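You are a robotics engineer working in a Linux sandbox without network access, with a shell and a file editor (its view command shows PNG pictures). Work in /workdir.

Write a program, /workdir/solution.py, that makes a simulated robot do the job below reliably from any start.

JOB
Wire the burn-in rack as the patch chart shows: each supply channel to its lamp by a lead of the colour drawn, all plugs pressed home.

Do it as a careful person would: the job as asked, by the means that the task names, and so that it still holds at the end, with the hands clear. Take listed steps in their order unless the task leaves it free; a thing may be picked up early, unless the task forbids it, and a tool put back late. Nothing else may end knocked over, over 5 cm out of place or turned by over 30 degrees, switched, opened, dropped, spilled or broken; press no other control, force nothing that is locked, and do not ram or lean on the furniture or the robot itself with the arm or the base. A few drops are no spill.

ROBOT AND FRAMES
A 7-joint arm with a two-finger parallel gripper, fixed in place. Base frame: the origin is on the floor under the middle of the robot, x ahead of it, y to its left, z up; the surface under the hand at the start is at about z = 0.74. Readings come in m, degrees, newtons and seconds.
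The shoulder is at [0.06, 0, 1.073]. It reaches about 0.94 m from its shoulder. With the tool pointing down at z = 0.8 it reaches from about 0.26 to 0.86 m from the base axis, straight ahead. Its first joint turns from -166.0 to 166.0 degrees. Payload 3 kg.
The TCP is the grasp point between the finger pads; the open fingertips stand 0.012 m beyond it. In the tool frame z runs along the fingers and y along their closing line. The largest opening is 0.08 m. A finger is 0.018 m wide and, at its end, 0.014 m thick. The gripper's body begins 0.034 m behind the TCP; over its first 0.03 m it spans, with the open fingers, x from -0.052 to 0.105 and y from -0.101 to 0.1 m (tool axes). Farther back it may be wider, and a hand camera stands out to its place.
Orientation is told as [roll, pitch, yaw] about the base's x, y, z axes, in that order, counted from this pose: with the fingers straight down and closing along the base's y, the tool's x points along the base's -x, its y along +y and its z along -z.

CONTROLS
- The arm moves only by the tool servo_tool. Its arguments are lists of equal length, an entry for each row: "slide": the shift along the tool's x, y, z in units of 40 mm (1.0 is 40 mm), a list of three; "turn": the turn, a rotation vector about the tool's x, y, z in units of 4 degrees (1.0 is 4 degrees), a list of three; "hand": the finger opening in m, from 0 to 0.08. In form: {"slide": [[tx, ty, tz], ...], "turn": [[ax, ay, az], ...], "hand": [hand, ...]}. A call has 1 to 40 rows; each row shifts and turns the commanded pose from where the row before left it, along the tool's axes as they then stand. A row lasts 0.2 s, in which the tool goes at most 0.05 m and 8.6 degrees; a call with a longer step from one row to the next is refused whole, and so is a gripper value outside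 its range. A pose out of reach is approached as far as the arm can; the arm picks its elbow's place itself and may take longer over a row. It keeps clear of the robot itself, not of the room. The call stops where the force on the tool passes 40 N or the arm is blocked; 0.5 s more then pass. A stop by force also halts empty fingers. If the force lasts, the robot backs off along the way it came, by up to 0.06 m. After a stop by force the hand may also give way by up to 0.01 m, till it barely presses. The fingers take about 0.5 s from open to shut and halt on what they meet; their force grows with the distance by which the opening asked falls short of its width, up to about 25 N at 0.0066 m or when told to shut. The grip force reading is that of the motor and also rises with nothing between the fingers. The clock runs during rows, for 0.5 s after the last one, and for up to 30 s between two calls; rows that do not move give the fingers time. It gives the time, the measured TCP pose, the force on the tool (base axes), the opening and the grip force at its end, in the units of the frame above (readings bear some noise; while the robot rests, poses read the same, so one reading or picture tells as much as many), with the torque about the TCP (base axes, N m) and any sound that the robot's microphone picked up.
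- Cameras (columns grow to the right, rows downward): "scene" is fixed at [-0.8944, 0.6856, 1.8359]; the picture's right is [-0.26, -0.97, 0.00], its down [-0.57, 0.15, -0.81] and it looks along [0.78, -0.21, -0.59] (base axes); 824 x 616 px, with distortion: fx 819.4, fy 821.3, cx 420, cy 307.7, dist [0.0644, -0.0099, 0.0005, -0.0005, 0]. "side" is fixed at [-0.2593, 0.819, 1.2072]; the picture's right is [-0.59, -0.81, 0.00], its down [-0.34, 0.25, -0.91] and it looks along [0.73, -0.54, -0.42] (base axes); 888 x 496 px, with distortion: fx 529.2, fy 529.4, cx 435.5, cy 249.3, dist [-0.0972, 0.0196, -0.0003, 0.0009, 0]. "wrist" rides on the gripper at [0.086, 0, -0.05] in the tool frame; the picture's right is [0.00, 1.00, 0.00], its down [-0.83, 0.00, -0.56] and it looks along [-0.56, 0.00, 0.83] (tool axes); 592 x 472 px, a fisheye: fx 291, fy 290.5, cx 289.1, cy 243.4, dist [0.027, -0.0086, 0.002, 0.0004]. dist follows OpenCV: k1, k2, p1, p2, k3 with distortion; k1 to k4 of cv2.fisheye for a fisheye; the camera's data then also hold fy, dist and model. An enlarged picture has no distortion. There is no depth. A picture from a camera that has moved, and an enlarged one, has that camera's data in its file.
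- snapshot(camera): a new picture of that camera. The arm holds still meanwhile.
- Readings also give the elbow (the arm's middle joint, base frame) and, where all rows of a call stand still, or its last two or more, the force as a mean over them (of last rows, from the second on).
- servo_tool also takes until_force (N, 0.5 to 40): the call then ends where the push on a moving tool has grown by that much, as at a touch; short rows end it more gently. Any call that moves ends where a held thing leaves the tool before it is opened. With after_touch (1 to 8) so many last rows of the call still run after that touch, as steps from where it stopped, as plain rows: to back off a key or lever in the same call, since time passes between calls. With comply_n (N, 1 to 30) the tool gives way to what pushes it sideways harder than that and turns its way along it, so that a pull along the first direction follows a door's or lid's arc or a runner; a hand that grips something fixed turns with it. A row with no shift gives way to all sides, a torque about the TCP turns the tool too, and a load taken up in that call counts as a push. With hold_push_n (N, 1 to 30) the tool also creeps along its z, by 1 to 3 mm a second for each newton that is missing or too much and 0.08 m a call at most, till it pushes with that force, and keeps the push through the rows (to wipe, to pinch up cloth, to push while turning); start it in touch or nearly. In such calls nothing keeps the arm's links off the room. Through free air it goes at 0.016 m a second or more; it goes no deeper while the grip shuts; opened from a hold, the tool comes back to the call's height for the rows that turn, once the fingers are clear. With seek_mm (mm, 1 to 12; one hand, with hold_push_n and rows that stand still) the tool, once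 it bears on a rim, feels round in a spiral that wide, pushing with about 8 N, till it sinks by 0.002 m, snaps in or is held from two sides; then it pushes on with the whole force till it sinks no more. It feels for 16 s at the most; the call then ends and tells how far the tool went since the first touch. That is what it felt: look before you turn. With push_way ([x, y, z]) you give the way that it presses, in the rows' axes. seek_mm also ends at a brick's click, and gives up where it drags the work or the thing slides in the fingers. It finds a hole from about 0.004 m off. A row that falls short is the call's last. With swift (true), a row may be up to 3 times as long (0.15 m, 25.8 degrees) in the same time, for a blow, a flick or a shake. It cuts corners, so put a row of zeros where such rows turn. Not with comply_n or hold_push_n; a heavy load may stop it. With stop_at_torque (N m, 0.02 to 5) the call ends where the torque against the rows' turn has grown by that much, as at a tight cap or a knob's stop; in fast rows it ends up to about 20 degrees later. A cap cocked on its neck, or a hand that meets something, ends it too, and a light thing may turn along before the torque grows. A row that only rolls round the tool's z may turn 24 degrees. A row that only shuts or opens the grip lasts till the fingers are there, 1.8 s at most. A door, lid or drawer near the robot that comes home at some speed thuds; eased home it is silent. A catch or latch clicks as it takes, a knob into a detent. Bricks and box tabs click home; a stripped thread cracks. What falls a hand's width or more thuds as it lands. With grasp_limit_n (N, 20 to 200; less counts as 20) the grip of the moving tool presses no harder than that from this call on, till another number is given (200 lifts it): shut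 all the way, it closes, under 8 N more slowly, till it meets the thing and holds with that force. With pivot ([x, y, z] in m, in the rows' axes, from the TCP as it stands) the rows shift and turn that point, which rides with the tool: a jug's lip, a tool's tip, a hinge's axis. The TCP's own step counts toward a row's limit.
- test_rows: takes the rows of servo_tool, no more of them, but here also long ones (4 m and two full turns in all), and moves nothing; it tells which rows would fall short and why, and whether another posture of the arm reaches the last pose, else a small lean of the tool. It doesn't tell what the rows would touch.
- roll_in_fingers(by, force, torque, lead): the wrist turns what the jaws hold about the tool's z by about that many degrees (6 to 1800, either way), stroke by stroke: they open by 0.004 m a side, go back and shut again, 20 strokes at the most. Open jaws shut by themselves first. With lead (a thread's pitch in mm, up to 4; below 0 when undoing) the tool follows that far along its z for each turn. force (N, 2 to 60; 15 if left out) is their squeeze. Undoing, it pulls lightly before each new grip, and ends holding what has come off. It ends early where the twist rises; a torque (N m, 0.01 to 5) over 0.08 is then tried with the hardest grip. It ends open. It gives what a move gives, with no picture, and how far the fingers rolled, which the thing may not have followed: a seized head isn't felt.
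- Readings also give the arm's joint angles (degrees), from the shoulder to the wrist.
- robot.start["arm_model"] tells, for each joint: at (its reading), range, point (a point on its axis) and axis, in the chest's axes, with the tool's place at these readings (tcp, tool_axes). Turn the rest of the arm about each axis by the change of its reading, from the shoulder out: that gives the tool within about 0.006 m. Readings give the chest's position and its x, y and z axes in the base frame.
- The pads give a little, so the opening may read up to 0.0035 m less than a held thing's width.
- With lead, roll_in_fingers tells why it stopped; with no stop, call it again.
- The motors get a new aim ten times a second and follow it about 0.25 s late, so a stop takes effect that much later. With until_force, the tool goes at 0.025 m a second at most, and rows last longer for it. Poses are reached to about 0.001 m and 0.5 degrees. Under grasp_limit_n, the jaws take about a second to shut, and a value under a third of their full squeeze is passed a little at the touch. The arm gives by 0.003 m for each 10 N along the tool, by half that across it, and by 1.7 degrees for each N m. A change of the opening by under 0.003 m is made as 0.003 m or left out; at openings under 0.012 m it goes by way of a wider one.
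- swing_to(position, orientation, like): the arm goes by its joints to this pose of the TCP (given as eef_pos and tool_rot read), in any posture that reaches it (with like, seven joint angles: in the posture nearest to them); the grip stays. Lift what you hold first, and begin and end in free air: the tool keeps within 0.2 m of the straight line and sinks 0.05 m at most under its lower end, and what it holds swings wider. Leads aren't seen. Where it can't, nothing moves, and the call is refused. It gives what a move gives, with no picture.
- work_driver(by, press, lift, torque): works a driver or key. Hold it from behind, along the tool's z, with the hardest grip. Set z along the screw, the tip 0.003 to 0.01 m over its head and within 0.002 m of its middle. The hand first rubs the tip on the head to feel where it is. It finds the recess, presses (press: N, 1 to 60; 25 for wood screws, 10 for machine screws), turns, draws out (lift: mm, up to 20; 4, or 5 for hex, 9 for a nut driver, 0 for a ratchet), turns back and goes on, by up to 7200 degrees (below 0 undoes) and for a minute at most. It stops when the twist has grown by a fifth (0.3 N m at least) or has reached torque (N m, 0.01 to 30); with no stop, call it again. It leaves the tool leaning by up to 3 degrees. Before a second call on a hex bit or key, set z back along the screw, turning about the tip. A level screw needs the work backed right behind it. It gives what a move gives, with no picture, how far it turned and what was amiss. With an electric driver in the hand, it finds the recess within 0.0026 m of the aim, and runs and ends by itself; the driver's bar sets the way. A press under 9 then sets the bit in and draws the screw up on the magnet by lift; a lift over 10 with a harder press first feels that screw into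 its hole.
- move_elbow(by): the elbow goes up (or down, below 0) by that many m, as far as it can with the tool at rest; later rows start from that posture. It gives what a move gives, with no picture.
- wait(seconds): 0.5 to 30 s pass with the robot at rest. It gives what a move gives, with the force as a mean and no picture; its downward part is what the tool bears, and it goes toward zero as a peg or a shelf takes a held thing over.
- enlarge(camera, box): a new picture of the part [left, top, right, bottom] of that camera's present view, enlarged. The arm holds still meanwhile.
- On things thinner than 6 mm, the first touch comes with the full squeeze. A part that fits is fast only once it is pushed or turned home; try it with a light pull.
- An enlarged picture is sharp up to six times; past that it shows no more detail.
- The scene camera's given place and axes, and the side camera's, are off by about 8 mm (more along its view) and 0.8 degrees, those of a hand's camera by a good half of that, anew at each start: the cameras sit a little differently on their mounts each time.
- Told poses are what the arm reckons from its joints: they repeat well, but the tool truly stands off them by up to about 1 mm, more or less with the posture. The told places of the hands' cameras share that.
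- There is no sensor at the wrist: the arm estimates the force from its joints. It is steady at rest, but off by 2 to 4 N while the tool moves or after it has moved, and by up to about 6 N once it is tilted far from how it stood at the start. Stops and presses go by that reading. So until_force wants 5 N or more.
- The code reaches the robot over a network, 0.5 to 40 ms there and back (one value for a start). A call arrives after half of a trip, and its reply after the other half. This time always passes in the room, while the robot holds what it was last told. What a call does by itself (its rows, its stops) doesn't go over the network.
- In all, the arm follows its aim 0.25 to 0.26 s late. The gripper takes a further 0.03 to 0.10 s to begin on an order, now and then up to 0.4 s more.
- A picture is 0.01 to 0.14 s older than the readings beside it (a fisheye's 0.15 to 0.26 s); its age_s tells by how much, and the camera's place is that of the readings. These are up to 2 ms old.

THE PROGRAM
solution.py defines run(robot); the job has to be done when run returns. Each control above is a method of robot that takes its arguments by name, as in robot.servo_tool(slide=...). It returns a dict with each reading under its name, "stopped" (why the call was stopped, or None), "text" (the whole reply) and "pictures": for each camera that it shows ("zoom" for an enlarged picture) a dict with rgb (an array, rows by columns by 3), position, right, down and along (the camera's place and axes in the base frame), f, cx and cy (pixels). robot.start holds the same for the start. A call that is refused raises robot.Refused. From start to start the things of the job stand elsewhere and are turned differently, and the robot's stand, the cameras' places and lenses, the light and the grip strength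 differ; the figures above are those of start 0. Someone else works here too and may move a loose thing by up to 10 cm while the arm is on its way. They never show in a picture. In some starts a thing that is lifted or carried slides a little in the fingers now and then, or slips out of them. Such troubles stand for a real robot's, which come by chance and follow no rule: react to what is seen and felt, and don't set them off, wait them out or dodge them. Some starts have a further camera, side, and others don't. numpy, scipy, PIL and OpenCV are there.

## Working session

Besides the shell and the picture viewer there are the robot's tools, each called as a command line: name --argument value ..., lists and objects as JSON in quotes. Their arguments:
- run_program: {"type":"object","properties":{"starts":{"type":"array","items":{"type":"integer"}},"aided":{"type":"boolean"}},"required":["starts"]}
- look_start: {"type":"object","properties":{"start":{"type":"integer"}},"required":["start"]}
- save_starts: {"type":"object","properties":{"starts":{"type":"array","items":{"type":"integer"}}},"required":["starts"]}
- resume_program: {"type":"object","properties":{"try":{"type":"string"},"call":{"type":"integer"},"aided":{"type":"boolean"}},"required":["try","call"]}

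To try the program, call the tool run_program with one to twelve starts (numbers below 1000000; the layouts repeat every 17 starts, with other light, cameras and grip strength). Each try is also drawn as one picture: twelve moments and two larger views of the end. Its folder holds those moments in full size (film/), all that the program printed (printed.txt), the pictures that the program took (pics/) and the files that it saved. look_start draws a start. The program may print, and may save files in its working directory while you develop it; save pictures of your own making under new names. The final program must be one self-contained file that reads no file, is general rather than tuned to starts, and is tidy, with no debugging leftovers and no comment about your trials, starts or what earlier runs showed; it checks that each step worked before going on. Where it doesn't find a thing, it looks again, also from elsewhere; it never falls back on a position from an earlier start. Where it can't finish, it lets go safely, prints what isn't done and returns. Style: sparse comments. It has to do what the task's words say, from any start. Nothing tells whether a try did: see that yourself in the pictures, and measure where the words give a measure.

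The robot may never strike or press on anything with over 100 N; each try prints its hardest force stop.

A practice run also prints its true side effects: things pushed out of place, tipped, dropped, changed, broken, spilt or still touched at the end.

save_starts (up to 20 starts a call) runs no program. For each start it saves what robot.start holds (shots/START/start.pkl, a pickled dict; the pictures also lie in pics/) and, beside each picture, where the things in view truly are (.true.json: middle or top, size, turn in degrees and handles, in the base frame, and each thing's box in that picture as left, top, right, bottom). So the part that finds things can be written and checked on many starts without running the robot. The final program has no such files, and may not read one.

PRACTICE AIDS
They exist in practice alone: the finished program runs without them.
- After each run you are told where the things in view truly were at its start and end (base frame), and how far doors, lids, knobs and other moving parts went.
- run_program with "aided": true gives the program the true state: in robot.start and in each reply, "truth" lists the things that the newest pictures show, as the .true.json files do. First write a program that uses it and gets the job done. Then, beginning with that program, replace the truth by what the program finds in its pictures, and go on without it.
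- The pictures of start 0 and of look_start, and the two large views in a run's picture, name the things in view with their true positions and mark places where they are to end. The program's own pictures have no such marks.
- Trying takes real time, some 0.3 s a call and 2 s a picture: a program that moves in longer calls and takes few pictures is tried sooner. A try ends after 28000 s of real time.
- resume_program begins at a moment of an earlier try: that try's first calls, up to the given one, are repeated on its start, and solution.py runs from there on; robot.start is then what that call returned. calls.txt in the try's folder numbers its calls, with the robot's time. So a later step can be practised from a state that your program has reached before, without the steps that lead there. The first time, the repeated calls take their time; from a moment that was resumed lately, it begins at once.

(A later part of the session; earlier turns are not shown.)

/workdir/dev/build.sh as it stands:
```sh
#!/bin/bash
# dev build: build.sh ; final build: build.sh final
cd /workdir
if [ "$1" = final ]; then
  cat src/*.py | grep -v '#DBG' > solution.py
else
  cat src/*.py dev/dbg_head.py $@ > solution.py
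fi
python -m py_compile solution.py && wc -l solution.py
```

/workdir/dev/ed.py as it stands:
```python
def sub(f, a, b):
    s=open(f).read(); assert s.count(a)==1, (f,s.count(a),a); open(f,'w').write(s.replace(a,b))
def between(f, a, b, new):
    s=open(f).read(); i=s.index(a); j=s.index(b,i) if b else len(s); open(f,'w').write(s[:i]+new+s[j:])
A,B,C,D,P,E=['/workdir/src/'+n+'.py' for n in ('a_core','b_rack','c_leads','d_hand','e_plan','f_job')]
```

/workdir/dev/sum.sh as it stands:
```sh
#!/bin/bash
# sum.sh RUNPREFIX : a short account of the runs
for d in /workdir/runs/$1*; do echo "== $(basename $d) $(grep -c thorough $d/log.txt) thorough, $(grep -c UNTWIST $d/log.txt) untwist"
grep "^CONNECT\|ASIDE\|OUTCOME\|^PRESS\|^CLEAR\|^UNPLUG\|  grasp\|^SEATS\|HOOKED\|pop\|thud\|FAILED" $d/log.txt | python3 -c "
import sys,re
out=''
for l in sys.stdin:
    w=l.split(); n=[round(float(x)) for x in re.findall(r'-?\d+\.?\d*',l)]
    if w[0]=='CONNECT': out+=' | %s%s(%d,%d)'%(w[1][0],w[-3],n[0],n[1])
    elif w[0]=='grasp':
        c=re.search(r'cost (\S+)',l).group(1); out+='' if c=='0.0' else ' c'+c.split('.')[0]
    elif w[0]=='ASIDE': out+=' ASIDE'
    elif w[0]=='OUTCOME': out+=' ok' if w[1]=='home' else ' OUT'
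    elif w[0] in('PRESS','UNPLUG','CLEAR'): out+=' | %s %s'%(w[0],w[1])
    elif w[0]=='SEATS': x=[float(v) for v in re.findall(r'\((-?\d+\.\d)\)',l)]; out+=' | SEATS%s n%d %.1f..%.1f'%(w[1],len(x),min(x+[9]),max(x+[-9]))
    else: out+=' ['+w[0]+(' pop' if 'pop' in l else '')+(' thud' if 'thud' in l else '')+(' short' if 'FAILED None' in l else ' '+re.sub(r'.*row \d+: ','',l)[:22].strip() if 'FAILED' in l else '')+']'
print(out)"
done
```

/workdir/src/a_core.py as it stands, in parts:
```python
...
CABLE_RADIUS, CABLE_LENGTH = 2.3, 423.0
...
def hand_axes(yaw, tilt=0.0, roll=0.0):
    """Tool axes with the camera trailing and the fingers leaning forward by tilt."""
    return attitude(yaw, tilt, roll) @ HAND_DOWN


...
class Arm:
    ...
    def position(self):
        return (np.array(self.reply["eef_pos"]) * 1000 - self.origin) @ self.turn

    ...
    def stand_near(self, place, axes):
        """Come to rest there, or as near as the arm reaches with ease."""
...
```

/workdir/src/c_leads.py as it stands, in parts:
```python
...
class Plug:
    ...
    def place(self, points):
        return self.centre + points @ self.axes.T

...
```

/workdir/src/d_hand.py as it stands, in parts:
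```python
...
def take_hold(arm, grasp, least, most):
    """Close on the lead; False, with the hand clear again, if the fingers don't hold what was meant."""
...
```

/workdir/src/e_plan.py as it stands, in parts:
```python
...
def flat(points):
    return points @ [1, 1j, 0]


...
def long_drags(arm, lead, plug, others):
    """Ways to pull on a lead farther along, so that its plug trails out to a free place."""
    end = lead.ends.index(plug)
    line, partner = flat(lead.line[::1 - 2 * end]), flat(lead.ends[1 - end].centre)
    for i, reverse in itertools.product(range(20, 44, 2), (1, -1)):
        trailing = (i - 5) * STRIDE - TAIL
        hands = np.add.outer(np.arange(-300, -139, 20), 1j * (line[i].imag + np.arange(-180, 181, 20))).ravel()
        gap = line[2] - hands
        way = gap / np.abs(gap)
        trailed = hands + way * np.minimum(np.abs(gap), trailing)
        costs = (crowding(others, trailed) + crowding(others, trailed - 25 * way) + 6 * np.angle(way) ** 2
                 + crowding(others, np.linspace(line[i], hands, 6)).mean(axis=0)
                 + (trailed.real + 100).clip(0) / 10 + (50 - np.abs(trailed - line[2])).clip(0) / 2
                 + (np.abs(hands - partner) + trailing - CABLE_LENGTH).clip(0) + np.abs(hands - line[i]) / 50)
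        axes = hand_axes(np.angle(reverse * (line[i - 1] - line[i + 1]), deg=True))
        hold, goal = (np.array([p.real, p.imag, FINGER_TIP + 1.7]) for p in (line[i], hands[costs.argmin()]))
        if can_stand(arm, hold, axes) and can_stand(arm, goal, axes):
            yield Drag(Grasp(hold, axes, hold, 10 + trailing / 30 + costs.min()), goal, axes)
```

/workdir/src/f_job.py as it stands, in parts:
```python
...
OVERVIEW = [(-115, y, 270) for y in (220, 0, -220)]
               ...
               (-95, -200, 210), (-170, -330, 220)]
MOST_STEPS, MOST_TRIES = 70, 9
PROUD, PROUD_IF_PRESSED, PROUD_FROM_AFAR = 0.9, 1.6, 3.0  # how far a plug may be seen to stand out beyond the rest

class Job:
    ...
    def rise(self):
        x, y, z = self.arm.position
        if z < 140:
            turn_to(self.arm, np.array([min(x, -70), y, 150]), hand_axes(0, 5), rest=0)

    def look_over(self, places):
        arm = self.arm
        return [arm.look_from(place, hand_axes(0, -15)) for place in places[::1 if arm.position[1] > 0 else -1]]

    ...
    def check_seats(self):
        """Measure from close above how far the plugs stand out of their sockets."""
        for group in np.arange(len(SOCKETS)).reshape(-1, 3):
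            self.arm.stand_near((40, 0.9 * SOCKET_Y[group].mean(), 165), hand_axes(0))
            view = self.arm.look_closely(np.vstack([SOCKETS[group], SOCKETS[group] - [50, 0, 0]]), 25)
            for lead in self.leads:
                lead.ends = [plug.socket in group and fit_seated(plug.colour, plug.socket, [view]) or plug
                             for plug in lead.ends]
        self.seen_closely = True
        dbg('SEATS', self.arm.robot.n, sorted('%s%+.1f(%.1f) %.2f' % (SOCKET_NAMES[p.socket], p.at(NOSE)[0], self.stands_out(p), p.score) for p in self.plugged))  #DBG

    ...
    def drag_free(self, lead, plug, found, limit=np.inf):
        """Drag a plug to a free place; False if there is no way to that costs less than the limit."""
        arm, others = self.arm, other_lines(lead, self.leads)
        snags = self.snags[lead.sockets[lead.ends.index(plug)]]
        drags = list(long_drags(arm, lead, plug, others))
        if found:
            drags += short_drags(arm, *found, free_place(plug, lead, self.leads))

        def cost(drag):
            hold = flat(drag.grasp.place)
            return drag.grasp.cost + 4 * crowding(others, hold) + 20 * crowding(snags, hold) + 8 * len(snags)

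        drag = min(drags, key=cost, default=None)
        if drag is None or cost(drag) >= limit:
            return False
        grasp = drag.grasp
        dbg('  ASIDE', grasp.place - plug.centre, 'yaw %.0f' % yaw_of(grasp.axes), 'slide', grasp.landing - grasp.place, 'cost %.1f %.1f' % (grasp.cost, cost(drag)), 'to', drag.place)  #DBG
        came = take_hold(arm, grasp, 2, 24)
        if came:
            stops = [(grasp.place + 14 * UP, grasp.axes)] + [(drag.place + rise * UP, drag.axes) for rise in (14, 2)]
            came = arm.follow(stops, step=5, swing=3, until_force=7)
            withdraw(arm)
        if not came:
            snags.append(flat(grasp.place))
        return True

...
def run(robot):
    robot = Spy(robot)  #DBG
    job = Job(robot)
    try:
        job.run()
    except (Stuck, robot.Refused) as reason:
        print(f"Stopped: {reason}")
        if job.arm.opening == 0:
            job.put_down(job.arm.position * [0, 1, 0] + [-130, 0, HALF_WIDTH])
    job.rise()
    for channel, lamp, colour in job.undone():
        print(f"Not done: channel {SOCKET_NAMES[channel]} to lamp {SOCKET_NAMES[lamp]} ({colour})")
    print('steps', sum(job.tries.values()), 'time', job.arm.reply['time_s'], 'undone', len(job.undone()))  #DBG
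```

```bash
cd /workdir/dev && python - <<'E'
from ed import *
sub(P,"(np.abs(hands - partner) + trailing - CABLE_LENGTH).clip(0)","(np.abs(hands - partner) + trailing - CABLE_LENGTH - 15).clip(0)")
sub(E,"""        came = take_hold(arm, grasp, 2, 24)
""","""        by_cable = abs(flat(grasp.place - plug.centre)) > 25
        came = take_hold(arm, grasp, 2, ONE_CABLE if by_cable and len(snags) < 3 else 24)
""")
sub(E,"MOST_STEPS, MOST_TRIES = 70, 9\n","MOST_STEPS, MOST_TRIES = 70, 10\nONE_CABLE = 3.3  # the fingers stay wider than this if they have caught a second one\n")
sub(E,"""    job.rise()
    for channel""","""    job.stand_clear()
    for channel""")
sub(E,"""    def look_over(self""","""    def stand_clear(self):
        self.rise()
        self.arm.stand_near(min(OVERVIEW, key=lambda place: abs(place[1] - self.arm.position[1])), hand_axes(0))

    def look_over(self""")
E
tail -22 ../src/f_job.py
```

```text
        if held and arm.go(arm.aim - [25, 0, 0], step=2):
            self.presses.clear()
            unhook(arm)
            free = all(other is plug or other.socket != socket for other in self.plugged)
            self.deliver(lead, plug, socket, free and held)
        elif held:
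            withdraw(arm)


def run(robot):
    robot = Spy(robot)  #DBG
    job = Job(robot)
    try:
        job.run()
    except (Stuck, robot.Refused) as reason:
        print(f"Stopped: {reason}")
        if job.arm.opening == 0:
            job.put_down(job.arm.position * [0, 1, 0] + [-130, 0, HALF_WIDTH])
    job.stand_clear()
    for channel, lamp, colour in job.undone():
        print(f"Not done: channel {SOCKET_NAMES[channel]} to lamp {SOCKET_NAMES[lamp]} ({colour})")
    print('steps', sum(job.tries.values()), 'time', job.arm.reply['time_s'], 'undone', len(job.undone()))  #DBG
```

```bash
cd /workdir/dev && python - <<'E'
from ed import *
sub(E,"""    job.stand_clear()
    for channel""","""    job.rise()
    for channel""")
between(E,"    def stand_clear","    def look_over","")
sub(E,"""        self.seen_closely = True
""","""        self.arm.stand_near(OVERVIEW[-1], hand_axes(0))
        self.seen_closely = True
""")
E
./build.sh
```

```text
1525 solution.py
```

run_program --starts '[17003,34004,51005,68007,85008,102009,119010,136011,153013,170015,187016]'

```text
start 17003: the program ran to its end; ended at 703 s after 383 calls; force stops 0; side effects: none; picture: runs/017_start17003/film.png
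truly, at the start (base frame, m): red patch lead middle [0.184, 0.585, 0.743]; red plug middle [0.226, 0.706, 0.747], turned -33.0 degrees; red plug middle [0.278, 0.672, 0.747], turned -33.0 degrees; blue patch lead middle [0.305, 0.424, 0.744]; blue plug middle [0.306, 0.552, 0.747], turned -13.0 degrees; blue plug middle [0.366, 0.536, 0.747], turned -18.0 degrees; yellow patch lead middle [0.366, 0.338, 0.744]; yellow plug middle [0.429, 0.447, 0.747], turned -43.0 degrees; yellow plug middle [0.475, 0.405, 0.747], turned -44.0 degrees; yellow patch lead middle [0.443, 0.261, 0.743]; yellow plug middle [0.529, 0.355, 0.747], turned -56.0 degrees; yellow plug middle [0.563, 0.303, 0.747], turned -56.0 degrees; red patch lead middle [0.546, 0.239, 0.743]; red plug middle [0.652, 0.32, 0.747], turned -84.0 degrees; red plug middle [0.658, 0.258, 0.747], turned -84.0 degrees; blue patch lead middle [0.597, 0.031, 0.743]
truly, at the end (base frame, m): red patch lead middle [0.334, 0.516, 0.76]; red plug middle [0.353, 0.664, 0.782], turned -45.0 degrees; red plug middle [0.476, 0.54, 0.782], turned -45.0 degrees; blue patch lead middle [0.331, 0.548, 0.759]; blue plug middle [0.293, 0.724, 0.782], turned -45.0 degrees; blue plug middle [0.506, 0.51, 0.782], turned -45.0 degrees; yellow patch lead middle [0.407, 0.449, 0.759]; yellow plug middle [0.413, 0.604, 0.782], turned -45.0 degrees; yellow plug middle [0.565, 0.451, 0.782], turned -45.0 degrees; yellow patch lead middle [0.53, 0.326, 0.76]; yellow plug middle [0.536, 0.481, 0.782], turned -45.0 degrees; yellow plug middle [0.688, 0.328, 0.782], turned -45.0 degrees; red patch lead middle [0.636, 0.243, 0.764]; red plug middle [0.595, 0.421, 0.782], turned -45.0 degrees; red plug middle [0.809, 0.208, 0.782],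 turned -45.0 degrees; blue patch lead middle [0.608, 0.242, 0.76]
steps 12 time 702.8 undone 0

start 34004: the program ran to its end; ended at 844 s after 448 calls; force stops 0; side effects: none; picture: runs/017_start34004/film.png
truly, at the start (base frame, m): red patch lead middle [0.159, 0.404, 0.743]; red plug middle [0.237, 0.505, 0.747], turned -52.0 degrees; red plug middle [0.276, 0.456, 0.747], turned -52.0 degrees; blue patch lead middle [0.279, 0.356, 0.743]; blue plug middle [0.352, 0.461, 0.747], turned -49.0 degrees; blue plug middle [0.393, 0.415, 0.747], turned -49.0 degrees; yellow patch lead middle [0.348, 0.25, 0.743]; yellow plug middle [0.442, 0.338, 0.747], turned -61.0 degrees; yellow plug middle [0.472, 0.283, 0.747], turned -61.0 degrees; yellow patch lead middle [0.481, 0.085, 0.744]; yellow plug middle [0.511, 0.212, 0.747], turned -28.0 degrees; yellow plug middle [0.558, 0.178, 0.747], turned -21.0 degrees; red patch lead middle [0.58, 0.075, 0.744]; red plug middle [0.639, 0.189, 0.747], turned -42.0 degrees; red plug middle [0.685, 0.147, 0.747], turned -43.0 degrees; blue patch lead middle [0.587, -0.007, 0.746]
truly, at the end (base frame, m): red patch lead middle [0.33, 0.379, 0.76]; red plug middle [0.353, 0.522, 0.782], turned -45.0 degrees; red plug middle [0.476, 0.399, 0.782], turned -45.0 degrees; blue patch lead middle [0.331, 0.405, 0.764]; blue plug middle [0.293, 0.582, 0.782], turned -45.0 degrees; blue plug middle [0.506, 0.369, 0.782], turned -45.0 degrees; yellow patch lead middle [0.411, 0.304, 0.758]; yellow plug middle [0.413, 0.462, 0.782], turned -45.0 degrees; yellow plug middle [0.565, 0.309, 0.782], turned -45.0 degrees; yellow patch lead middle [0.532, 0.182, 0.759]; yellow plug middle [0.536,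 0.339, 0.782], turned -45.0 degrees; yellow plug middle [0.688, 0.186, 0.781], turned -45.0 degrees; red patch lead middle [0.632, 0.105, 0.764]; red plug middle [0.595, 0.28, 0.782], turned -45.0 degrees; red plug middle [0.809, 0.066, 0.782], turned -45.0 degrees; blue patch lead middle [0.61, 0.1, 0.758]
steps 13 time 843.6 undone 0

start 51005: the program ran to its end; ended at 724 s after 385 calls; force stops 0; side effects: none; picture: runs/017_start51005/film.png
truly, at the start (base frame, m): red patch lead middle [0.304, 0.465, 0.743]; red plug middle [0.305, 0.593, 0.747], turned -15.0 degrees; red plug middle [0.365, 0.578, 0.747], turned -15.0 degrees; blue patch lead middle [0.395, 0.263, 0.745]; blue plug middle [0.431, 0.383, 0.747], turned -33.0 degrees; blue plug middle [0.487, 0.356, 0.747], turned -30.0 degrees; yellow patch lead middle [0.44, 0.314, 0.743]; yellow plug middle [0.529, 0.405, 0.747], turned -59.0 degrees; yellow plug middle [0.562, 0.353, 0.747], turned -58.0 degrees; yellow patch lead middle [0.536, 0.211, 0.743]; yellow plug middle [0.614, 0.311, 0.747], turned -51.0 degrees; yellow plug middle [0.652, 0.263, 0.747], turned -55.0 degrees; red patch lead middle [0.54, 0.09, 0.743]; red plug middle [0.558, 0.225, 0.747], turned -15.0 degrees; red plug middle [0.608, 0.187, 0.747], turned -19.0 degrees; blue patch lead middle [0.666, 0.075, 0.743]
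truly, at the end (base frame, m): red patch lead middle [0.402, 0.448, 0.759]; red plug middle [0.423, 0.593, 0.782], turned -45.0 degrees; red plug middle [0.547, 0.469, 0.782], turned -45.0 degrees; blue patch lead middle [0.402, 0.478, 0.761]; blue plug middle [0.363, 0.653, 0.782], turned -45.0 degrees; blue plug middle [0.577, 0.44, 0.782], turned -45.0 degrees; yellow patch lead middle [0.482, 0.375, 0.758]; yellow plug middle [0.483, 0.533, 0.782], turned -45.0 degrees; yellow plug middle [0.636, 0.38, 0.782], turned -45.0 degrees; yellow patch lead middle [0.6, 0.256, 0.76]; yellow plug middle [0.607, 0.41, 0.782], turned -45.0 degrees; yellow plug middle [0.759, 0.257, 0.782], turned -45.0 degrees; red patch lead middle [0.703, 0.176, 0.762]; red plug middle [0.666, 0.35, 0.782], turned -45.0 degrees; red plug middle [0.879, 0.137, 0.782], turned -46.0 degrees; blue patch lead middle [0.67, 0.18, 0.759]
steps 12 time 724.3 undone 0

start 68007: the program ran to its end; ended at 711 s after 385 calls; force stops 0; side effects: none; picture: runs/017_start68007/film.png
truly, at the start (base frame, m): red patch lead middle [0.023, 0.545, 0.743]; red plug middle [0.115, 0.633, 0.747], turned -60.0 degrees; red plug middle [0.146, 0.58, 0.747], turned -60.0 degrees; blue patch lead middle [0.176, 0.373, 0.743]; blue plug middle [0.188, 0.5, 0.747], turned -20.0 degrees; blue plug middle [0.247, 0.479, 0.747], turned -20.0 degrees; yellow patch lead middle [0.225, 0.41, 0.747]; yellow plug middle [0.308, 0.506, 0.747], turned -57.0 degrees; yellow plug middle [0.342, 0.454, 0.747], turned -57.0 degrees; yellow patch lead middle [0.355, 0.225, 0.743]; yellow plug middle [0.411, 0.339, 0.747], turned -40.0 degrees; yellow plug middle [0.458, 0.299, 0.747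], turned -40.0 degrees; red patch lead middle [0.464, 0.141, 0.744]; red plug middle [0.514, 0.259, 0.747], turned -38.0 degrees; red plug middle [0.563, 0.221, 0.747], turned -38.0 degrees; blue patch lead middle [0.439, 0.037, 0.743]
truly, at the end (base frame, m): red patch lead middle [0.223, 0.485, 0.761]; red plug middle [0.247, 0.628, 0.782], turned -45.0 degrees; red plug middle [0.37, 0.505, 0.782], turned -45.0 degrees; blue patch lead middle [0.226, 0.51, 0.765]; blue plug middle [0.186, 0.688, 0.782], turned -45.0 degrees; blue plug middle [0.4, 0.475, 0.782], turned -45.0 degrees; yellow patch lead middle [0.306, 0.409, 0.762]; yellow plug middle [0.307, 0.568, 0.782], turned -44.0 degrees; yellow plug middle [0.459, 0.416, 0.782], turned -45.0 degrees; yellow patch lead middle [0.424, 0.291, 0.758]; yellow plug middle [0.43, 0.445, 0.782], turned -45.0 degrees; yellow plug middle [0.582, 0.292, 0.782], turned -45.0 degrees; red patch lead middle [0.526, 0.208, 0.765]; red plug middle [0.49, 0.385, 0.782], turned -41.0 degrees; red plug middle [0.702, 0.172, 0.782], turned -46.0 degrees; blue patch lead middle [0.505, 0.205, 0.759]
steps 12 time 710.9 undone 0

start 85008: the program ran to its end; ended at 708 s after 384 calls; force stops 0; side effects: none; picture: runs/017_start85008/film.png
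truly, at the start (base frame, m): red patch lead middle [0.229, 0.576, 0.743]; red plug middle [0.281, 0.692, 0.747], turned -39.0 degrees; red plug middle [0.33, 0.654, 0.747], turned -39.0 degrees; blue patch lead middle [0.318, 0.46, 0.744]; blue plug middle [0.381, 0.587, 0.747], turned -31.0 degrees; blue plug middle [0.413, 0.522, 0.747], turned -41.0 degrees; yellow patch lead middle [0.394, 0.432, 0.743]; yellow plug middle [0.47, 0.535, 0.747], turned -49.0 degrees; yellow plug middle [0.51, 0.486, 0.747], turned -51.0 degrees; yellow patch lead middle [0.464, 0.34, 0.743]; yellow plug middle [0.529, 0.45, 0.747], turned -45.0 degrees; yellow plug middle [0.573, 0.407, 0.747], turned -45.0 degrees; red patch lead middle [0.579, 0.26, 0.743]; red plug middle [0.642, 0.371, 0.747], turned -44.0 degrees; red plug middle [0.687, 0.328, 0.747], turned -44.0 degrees; blue patch lead middle [0.666, 0.067, 0.743]
truly, at the end (base frame, m): red patch lead middle [0.361, 0.561, 0.76]; red plug middle [0.388, 0.699, 0.782], turned -45.0 degrees; red plug middle [0.512, 0.575, 0.782], turned -45.0 degrees; blue patch lead middle [0.371, 0.58, 0.762]; blue plug middle [0.328, 0.759, 0.781], turned -45.0 degrees; blue plug middle [0.541, 0.546, 0.782], turned -45.0 degrees; yellow patch lead middle [0.452, 0.477, 0.76]; yellow plug middle [0.448, 0.639, 0.782], turned -45.0 degrees; yellow plug middle [0.601, 0.486, 0.782], turned -45.0 degrees; yellow patch lead middle [0.562, 0.368, 0.76]; yellow plug middle [0.571, 0.516, 0.782], turned -45.0 degrees; yellow plug middle [0.724, 0.363, 0.782], turned -45.0 degrees; red patch lead middle [0.664, 0.285, 0.763]; red plug middle [0.631, 0.456, 0.782], turned -45.0 degrees; red plug middle [0.844, 0.243, 0.782], turned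 -46.0 degrees; blue patch lead middle [0.643, 0.278, 0.76]
steps 12 time 708.1 undone 0

start 102009: the program ran to its end; ended at 748 s after 399 calls; force stops 0; side effects: none; picture: runs/017_start102009/film.png
truly, at the start (base frame, m): red patch lead middle [0.143, 0.513, 0.743]; red plug middle [0.235, 0.601, 0.747], turned -60.0 degrees; red plug middle [0.266, 0.547, 0.747], turned -60.0 degrees; blue patch lead middle [0.252, 0.471, 0.744]; blue plug middle [0.341, 0.563, 0.747], turned -57.0 degrees; blue plug middle [0.372, 0.509, 0.747], turned -60.0 degrees; yellow patch lead middle [0.29, 0.379, 0.744]; yellow plug middle [0.403, 0.437, 0.747], turned -75.0 degrees; yellow plug middle [0.418, 0.377, 0.747], turned -77.0 degrees; yellow patch lead middle [0.454, 0.168, 0.744]; yellow plug middle [0.45, 0.297, 0.747], turned -13.0 degrees; yellow plug middle [0.511, 0.28, 0.747], turned -10.0 degrees; red patch lead middle [0.54, 0.153, 0.743]; red plug middle [0.594, 0.267, 0.747], turned -37.0 degrees; red plug middle [0.644, 0.23, 0.747], turned -40.0 degrees; blue patch lead middle [0.671, 0.058, 0.743]
truly, at the end (base frame, m): red patch lead middle [0.334, 0.445, 0.759]; red plug middle [0.352, 0.593, 0.781], turned -45.0 degrees; red plug middle [0.476, 0.469, 0.782], turned -45.0 degrees; blue patch lead middle [0.333, 0.477, 0.759]; blue plug middle [0.293, 0.653, 0.782], turned -45.0 degrees; blue plug middle [0.506, 0.44, 0.782], turned -45.0 degrees; yellow patch lead middle [0.407, 0.378, 0.76]; yellow plug middle [0.413, 0.533, 0.782], turned -45.0 degrees; yellow plug middle [0.565, 0.38, 0.782], turned -45.0 degrees; yellow patch lead middle [0.53, 0.255, 0.76]; yellow plug middle [0.536, 0.41, 0.782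], turned -45.0 degrees; yellow plug middle [0.689, 0.257, 0.782], turned -45.0 degrees; red patch lead middle [0.633, 0.175, 0.763]; red plug middle [0.595, 0.351, 0.782], turned -45.0 degrees; red plug middle [0.809, 0.137, 0.782], turned -45.0 degrees; blue patch lead middle [0.605, 0.175, 0.758]
steps 12 time 747.6 undone 0

start 119010: the program ran to its end; ended at 702 s after 381 calls; force stops 0; side effects: none; picture: runs/017_start119010/film.png
truly, at the start (base frame, m): red patch lead middle [0.101, 0.584, 0.743]; red plug middle [0.216, 0.638, 0.747], turned -79.0 degrees; red plug middle [0.228, 0.577, 0.747], turned -79.0 degrees; blue patch lead middle [0.347, 0.446, 0.743]; blue plug middle [0.345, 0.574, 0.747], turned -13.0 degrees; blue plug middle [0.405, 0.56, 0.747], turned -13.0 degrees; yellow patch lead middle [0.394, 0.335, 0.745]; yellow plug middle [0.423, 0.454, 0.747], turned -28.0 degrees; yellow plug middle [0.48, 0.436, 0.747], turned -31.0 degrees; yellow patch lead middle [0.423, 0.304, 0.743]; yellow plug middle [0.524, 0.384, 0.747], turned -66.0 degrees; yellow plug middle [0.547, 0.326, 0.747], turned -64.0 degrees; red patch lead middle [0.551, 0.221, 0.743]; red plug middle [0.626, 0.324, 0.747], turned -50.0 degrees; red plug middle [0.666, 0.276, 0.747], turned -50.0 degrees; blue patch lead middle [0.631, 0.077, 0.743]
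truly, at the end (base frame, m): red patch lead middle [0.334, 0.515, 0.76]; red plug middle [0.353, 0.664, 0.782], turned -45.0 degrees; red plug middle [0.476, 0.54, 0.781], turned -45.0 degrees; blue patch lead middle [0.33, 0.549, 0.76]; blue plug middle [0.293, 0.724, 0.782], turned -45.0 degrees; blue plug middle [0.506, 0.51, 0.782], turned -45.0 degrees; yellow patch lead middle [0.407, 0.449, 0.759]; yellow plug middle [0.413, 0.604, 0.782], turned -45.0 degrees; yellow plug middle [0.565, 0.451, 0.782], turned -45.0 degrees; yellow patch lead middle [0.531, 0.324, 0.761]; yellow plug middle [0.536, 0.481, 0.782], turned -45.0 degrees; yellow plug middle [0.688, 0.328, 0.782], turned -45.0 degrees; red patch lead middle [0.633, 0.245, 0.763]; red plug middle [0.595, 0.421, 0.782], turned -45.0 degrees; red plug middle [0.809, 0.208, 0.782], turned -45.0 degrees; blue patch lead middle [0.612, 0.241, 0.757]
steps 12 time 702.3 undone 0

start 136011: the program ran to its end; ended at 710 s after 383 calls; force stops 0; side effects: none; picture: runs/017_start136011/film.png
truly, at the start (base frame, m): red patch lead middle [0.125, 0.635, 0.743]; red plug middle [0.218, 0.722, 0.747], turned -61.0 degrees; red plug middle [0.248, 0.668, 0.747], turned -61.0 degrees; blue patch lead middle [0.225, 0.512, 0.743]; blue plug middle [0.311, 0.607, 0.747], turned -56.0 degrees; blue plug middle [0.345, 0.556, 0.747], turned -56.0 degrees; yellow patch lead middle [0.336, 0.379, 0.743]; yellow plug middle [0.375, 0.501, 0.747], turned -32.0 degrees; yellow plug middle [0.427, 0.468, 0.747], turned -32.0 degrees; yellow patch lead middle [0.47, 0.276, 0.743]; yellow plug middle [0.501, 0.4, 0.747], turned -28.0 degrees; yellow plug middle [0.556, 0.371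, 0.747], turned -28.0 degrees; red patch lead middle [0.516, 0.188, 0.744]; red plug middle [0.576, 0.301, 0.747], turned -39.0 degrees; red plug middle [0.62, 0.26, 0.747], turned -46.0 degrees; blue patch lead middle [0.587, 0.157, 0.743]
truly, at the end (base frame, m): red patch lead middle [0.294, 0.556, 0.759]; red plug middle [0.317, 0.699, 0.782], turned -45.0 degrees; red plug middle [0.441, 0.575, 0.782], turned -45.0 degrees; blue patch lead middle [0.295, 0.582, 0.764]; blue plug middle [0.257, 0.759, 0.782], turned -45.0 degrees; blue plug middle [0.471, 0.546, 0.782], turned -45.0 degrees; yellow patch lead middle [0.376, 0.48, 0.758]; yellow plug middle [0.377, 0.639, 0.782], turned -45.0 degrees; yellow plug middle [0.53, 0.486, 0.782], turned -45.0 degrees; yellow patch lead middle [0.494, 0.362, 0.76]; yellow plug middle [0.5, 0.516, 0.782], turned -45.0 degrees; yellow plug middle [0.653, 0.363, 0.782], turned -45.0 degrees; red patch lead middle [0.596, 0.282, 0.764]; red plug middle [0.56, 0.457, 0.782], turned -45.0 degrees; red plug middle [0.773, 0.243, 0.782], turned -45.0 degrees; blue patch lead middle [0.57, 0.28, 0.76]
steps 12 time 710.3 undone 0

start 153013: the program ran to its end; ended at 715 s after 386 calls; force stops 0; side effects: none; picture: runs/017_start153013/film.png
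truly, at the start (base frame, m): red patch lead middle [0.143, 0.634, 0.743]; red plug middle [0.252, 0.7, 0.747], turned -73.0 degrees; red plug middle [0.27, 0.64, 0.747], turned -73.0 degrees; blue patch lead middle [0.249, 0.495, 0.743]; blue plug middle [0.326, 0.597, 0.747], turned -51.0 degrees; blue plug middle [0.365, 0.548, 0.747], turned -51.0 degrees; yellow patch lead middle [0.391, 0.377, 0.744]; yellow plug middle [0.423, 0.522, 0.747], turned -17.0 degrees; yellow plug middle [0.464, 0.453, 0.747], turned -20.0 degrees; yellow patch lead middle [0.501, 0.37, 0.743]; yellow plug middle [0.563, 0.48, 0.747], turned -40.0 degrees; yellow plug middle [0.61, 0.439, 0.747], turned -44.0 degrees; red patch lead middle [0.54, 0.249, 0.744]; red plug middle [0.621, 0.365, 0.747], turned -50.0 degrees; red plug middle [0.638, 0.3, 0.747], turned -37.0 degrees; blue patch lead middle [0.624, 0.191, 0.744]
truly, at the end (base frame, m): red patch lead middle [0.33, 0.591, 0.758]; red plug middle [0.353, 0.734, 0.782], turned -45.0 degrees; red plug middle [0.476, 0.611, 0.782], turned -45.0 degrees; blue patch lead middle [0.33, 0.619, 0.762]; blue plug middle [0.293, 0.795, 0.782], turned -45.0 degrees; blue plug middle [0.506, 0.581, 0.782], turned -45.0 degrees; yellow patch lead middle [0.405, 0.524, 0.758]; yellow plug middle [0.413, 0.674, 0.782], turned -45.0 degrees; yellow plug middle [0.565, 0.522, 0.782], turned -46.0 degrees; yellow patch lead middle [0.53, 0.397, 0.759]; yellow plug middle [0.536, 0.551, 0.782], turned -45.0 degrees; yellow plug middle [0.688, 0.399, 0.782], turned -45.0 degrees; red patch lead middle [0.632, 0.316, 0.764]; red plug middle [0.595, 0.492, 0.782], turned -45.0 degrees; red plug middle [0.809, 0.278, 0.782], turned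 -45.0 degrees; blue patch lead middle [0.605, 0.316, 0.758]
steps 12 time 715.0 undone 0

start 170015: the program ran to its end; ended at 717 s after 383 calls; force stops 0; side effects: none; picture: runs/017_start170015/film.png
truly, at the start (base frame, m): red patch lead middle [0.293, 0.488, 0.743]; red plug middle [0.365, 0.593, 0.747], turned -49.0 degrees; red plug middle [0.406, 0.547, 0.747], turned -49.0 degrees; blue patch lead middle [0.39, 0.407, 0.743]; blue plug middle [0.446, 0.522, 0.747], turned -39.0 degrees; blue plug middle [0.492, 0.483, 0.747], turned -42.0 degrees; yellow patch lead middle [0.408, 0.293, 0.743]; yellow plug middle [0.516, 0.367, 0.747], turned -63.0 degrees; yellow plug middle [0.531, 0.309, 0.747], turned -77.0 degrees; yellow patch lead middle [0.558, 0.192, 0.743]; yellow plug middle [0.62, 0.304, 0.747], turned -43.0 degrees; yellow plug middle [0.665, 0.262, 0.747], turned -43.0 degrees; red patch lead middle [0.628, 0.103, 0.743]; red plug middle [0.702, 0.206, 0.747], turned -49.0 degrees; red plug middle [0.742, 0.161, 0.747], turned -55.0 degrees; blue patch lead middle [0.677, 0.074, 0.744]
truly, at the end (base frame, m): red patch lead middle [0.401, 0.45, 0.759]; red plug middle [0.423, 0.593, 0.782], turned -45.0 degrees; red plug middle [0.547, 0.469, 0.782], turned -45.0 degrees; blue patch lead middle [0.401, 0.477, 0.763]; blue plug middle [0.363, 0.653, 0.782], turned -45.0 degrees; blue plug middle [0.577, 0.44, 0.782], turned -45.0 degrees; yellow patch lead middle [0.481, 0.375, 0.761]; yellow plug middle [0.483, 0.533, 0.782], turned -45.0 degrees; yellow plug middle [0.636, 0.38, 0.782], turned -45.0 degrees; yellow patch lead middle [0.6, 0.256, 0.76]; yellow plug middle [0.607, 0.41, 0.782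], turned -45.0 degrees; yellow plug middle [0.759, 0.257, 0.782], turned -45.0 degrees; red patch lead middle [0.704, 0.175, 0.761]; red plug middle [0.666, 0.35, 0.782], turned -45.0 degrees; red plug middle [0.879, 0.137, 0.782], turned -45.0 degrees; blue patch lead middle [0.672, 0.178, 0.761]
steps 12 time 716.7 undone 0

start 187016: the program ran to its end; ended at 801 s after 435 calls; force stops 0; side effects: none; picture: runs/017_start187016/film.png
truly, at the start (base frame, m): red patch lead middle [0.246, 0.55, 0.743]; red plug middle [0.292, 0.67, 0.747], turned -35.0 degrees; red plug middle [0.342, 0.634, 0.747], turned -35.0 degrees; blue patch lead middle [0.337, 0.452, 0.743]; blue plug middle [0.371, 0.576, 0.747], turned -29.0 degrees; blue plug middle [0.425, 0.545, 0.747], turned -29.0 degrees; yellow patch lead middle [0.348, 0.335, 0.743]; yellow plug middle [0.429, 0.433, 0.747], turned -54.0 degrees; yellow plug middle [0.466, 0.383, 0.747], turned -54.0 degrees; yellow patch lead middle [0.48, 0.256, 0.744]; yellow plug middle [0.53, 0.373, 0.747], turned -37.0 degrees; yellow plug middle [0.58, 0.336, 0.747], turned -37.0 degrees; red patch lead middle [0.535, 0.191, 0.744]; red plug middle [0.628, 0.279, 0.747], turned -61.0 degrees; red plug middle [0.658, 0.224, 0.747], turned -61.0 degrees; blue patch lead middle [0.704, 0.083, 0.743]
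truly, at the end (base frame, m): red patch lead middle [0.33, 0.521, 0.759]; red plug middle [0.353, 0.664, 0.782], turned -45.0 degrees; red plug middle [0.476, 0.54, 0.782], turned -45.0 degrees; blue patch lead middle [0.331, 0.548, 0.763]; blue plug middle [0.293, 0.724, 0.782], turned -45.0 degrees; blue plug middle [0.506, 0.51, 0.782], turned -45.0 degrees; yellow patch lead middle [0.41, 0.446, 0.761]; yellow plug middle [0.413, 0.604, 0.782], turned -45.0 degrees; yellow plug middle [0.565, 0.451, 0.782], turned -45.0 degrees; yellow patch lead middle [0.533, 0.323, 0.761]; yellow plug middle [0.536, 0.481, 0.782], turned -45.0 degrees; yellow plug middle [0.689, 0.328, 0.782], turned -45.0 degrees; red patch lead middle [0.632, 0.247, 0.759]; red plug middle [0.595, 0.421, 0.782], turned -45.0 degrees; red plug middle [0.809, 0.208, 0.781], turned -45.0 degrees; blue patch lead middle [0.6, 0.249, 0.76]
steps 13 time 801.5 undone 0
```

```bash
cd /workdir; dev/sum.sh 017; grep -h "^SEATS" runs/017_start68007/log.txt | cut -c1-300; for d in runs/017*; do grep "^   held" $d/log.txt | python3 -c "
import sys,re,numpy as np
o=[]
for l in sys.stdin:
    n=[float(x) for x in re.findall(r'-?\d+\.?\d*(?:e-?\d+)?',l)]
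    o.append((n[3]-n[0],n[5]-n[2],n[7]-n[6],max(n[8:])))
o=np.array(o); print('$d'[5:], np.abs(o[:,:3]).max(0).round(1), o[:,3].min())"; done
```

```text
== 017_start102009 0 thorough, 1 untwist
 | y3(-154,2) ok | r5(-72,-121) ok | b6(-39,-306) ok | bE(-46,-366) c9 ok | rF(-63,-183) ok | yD(-122,-53) ok | y4(-120,81) ok | b2(-63,201) ok | yC(-83,127) ok | r1(-107,308) ok | bA(-42,266) c3 ok | rB(-89,366) c8 ok | PRESS B | SEATS399 n12 -0.3..0.6
== 017_start119010 0 thorough, 1 untwist
 | bA(-82,222) ok | b6(-115,-276) ok | bE(-100,-336) ok | rF(-65,-216) ok | yD(-114,-97) ok | b2(-46,171) ok | yC(-111,82) ok | y4(-82,28) ok | y3(-80,-35) c4 ok | r1(-163,307) ok | rB(-123,355) ok | r5(-59,-154) ok | SEATS381 n12 -0.2..0.4
== 017_start136011 0 thorough, 1 untwist
 | y4(-99,38) ok | b2(-95,158) ok | yC(-113,98) c5 ok | r1(-84,306) ok | rB(-65,363) c6 ok | bA(-81,218) ok | y3(-95,-62) ok | r5(-112,-184) ok | yD(-76,-121) ok | b6(-79,-290) ok | bE(-90,-350) ok | rF(-107,-247) c11 ok | SEATS383 n12 -0.4..0.3
== 017_start153013 0 thorough, 1 untwist
 | b2(-136,139) ok | r1(-138,272) ok | rB(-105,326) ok | bA(-128,202) ok | y4(-134,2) ok | yC(-113,80) ok | y3(-44,-49) c5 ok | r5(-84,-170) ok | yD(-41,-111) ok | b6(-80,-315) ok | bE(-103,-372) ok | rF(-112,-224) [#362 the force on the tool] ok | SEATS386 n12 -0.2..0.3
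== 017_start170015 0 thorough, 1 untwist
 | y4(-138,4) ok | b2(-42,153) ok | r1(-57,259) ok | rB(-53,320) ok | bA(-47,214) ok | yC(-107,54) ok | y3(-78,-64) ok | r5(-90,-192) ok | yD(-77,-126) ok | rF(-94,-254) ok | b6(-81,-306) c12 ok | bE(-112,-361) c0 ok | SEATS383 n12 -0.3..0.5
== 017_start17003 0 thorough, 1 untwist
 | y4(-109,11) ok | b2(-95,179) ok | yC(-106,77) c9 ok | r1(-61,338) ok | bA(-125,233) ok | y3(-107,-63) ok | r5(-45,-175) c12 ok | yD(-119,-124) ok | b6(-171,-290) ok | bE(-156,-351) ok | rB(-73,398) c12 ok | rF(-84,-222) c3 ok | SEATS383 n12 -0.2..0.3
== 017_start187016 0 thorough, 1 untwist
 | y4(-131,1) ok | b2(-46,145) c3 [held] ok | r1(-41,266) ok | rB(-51,326) c3 ok | bA(-64,201) ok | yC(-122,63) ok | y3(-92,-51) ok | r5(-90,-185) ok | yD(-80,-111) ok | b6(-55,-334) ok | rF(-107,-247) ok | bE(-47,-393) c25 [#359 the force on the tool] [#361 the force on the tool] | bE(-47,-394) c23 ok | SEATS410 n12 -0.4..1.7 | PRESS F | SEATS435 n12 -0.2..0.1
== 017_start34004 0 thorough, 1 untwist
 | y4(-98,27) ok | b2(-61,175) ok | yC(-81,86) c8 ok | r1(-114,287) ok | rB(-104,347) ok | bA(-56,236) ok | y3(-120,-52) ok | yD(-108,-113) ok | b6(-80,-307) ok | r5(-46,-158) ok | bE(-153,-338) ok | rF(-43,-221) c9 [#358 the force on the tool] | PRESS D | rF(-43,-221) c8 ok | SEATS423 n12 -0.4..2.6 | PRESS D | SEATS448 n12 -0.2..0.4
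== 017_start51005 0 thorough, 1 untwist
 | bA(-156,125) c4 ok | y4(-85,11) ok | yC(-70,72) ok | r1(-65,310) c3 ok | b2(-153,75) ok | rF(-170,-139) ok | y3(-77,-54) ok | r5(-175,-80) c1 ok | yD(-84,-116) c7 ok | b6(-81,-283) ok | rB(-98,361) c6 ok | bE(-108,-339) c12 ok | SEATS385 n12 -0.1..0.4
== 017_start68007 0 thorough, 1 untwist
 | y3(-101,-41) ok | r5(-85,-171) ok | bE(-169,-260) ok | yD(-96,-103) c5 ok | y4(-69,89) ok | b2(-119,174) ok | yC(-55,149) ok | r1(-119,317) ok | rB(-101,375) ok | rF(-78,-232) ok | b6(-147,-198) c13 ok | bA(-145,230) c23 ok | SEATS385 n12 -0.2..0.6
== 017_start85008 0 thorough, 1 untwist
 | rF(-64,-195) ok | yD(-88,-57) ok | y3(-88,4) ok | y4(-77,44) ok | bA(-97,205) ok | yC(-70,106) ok | r5(-64,-133) ok | b6(-146,-251) c6 ok | b2(-116,133) ok | bE(-133,-332) ok | r1(-86,289) ok | rB(-93,351) c7 ok | SEATS384 n12 -0.2..0.4
SEATS 385 ['1+0.5(0.0) 0.92', '2+0.7(-0.2) 0.94', '3+0.6(-0.1) 0.91', '4+0.4(0.1) 0.93', '5+0.2(0.1) 0.93', '6+0.5(-0.2) 0.91', 'A+0.8(0.0) 0.90', 'B+0.8(-0.1) 0.94', 'C+0.7(-0.0) 0.91', 'D-0.3(0.6) 0.90', 'E+0.1(0.0) 0.92', 'F+0.0(-0.0) 0.92']
017_start102009 [5.1 2.7 3.8] 0.76
017_start119010 [0.5 0.7 1.6] 0.78
017_start136011 [0.4 1.4 3.1] 0.88
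017_start153013 [0.8 0.7 2.3] 0.85
017_start170015 [0.6 0.7 3.2] 0.85
017_start17003 [2.1 0.9 2.5] 0.83
017_start187016 [3.3 0.8 1.5] 0.88
017_start34004 [0.8 1.  2.9] 0.82
017_start51005 [1.  1.  2.2] 0.76
017_start68007 [1.2 1.2 2.2] 0.81
017_start85008 [0.6 1.1 1. ] 0.83
```

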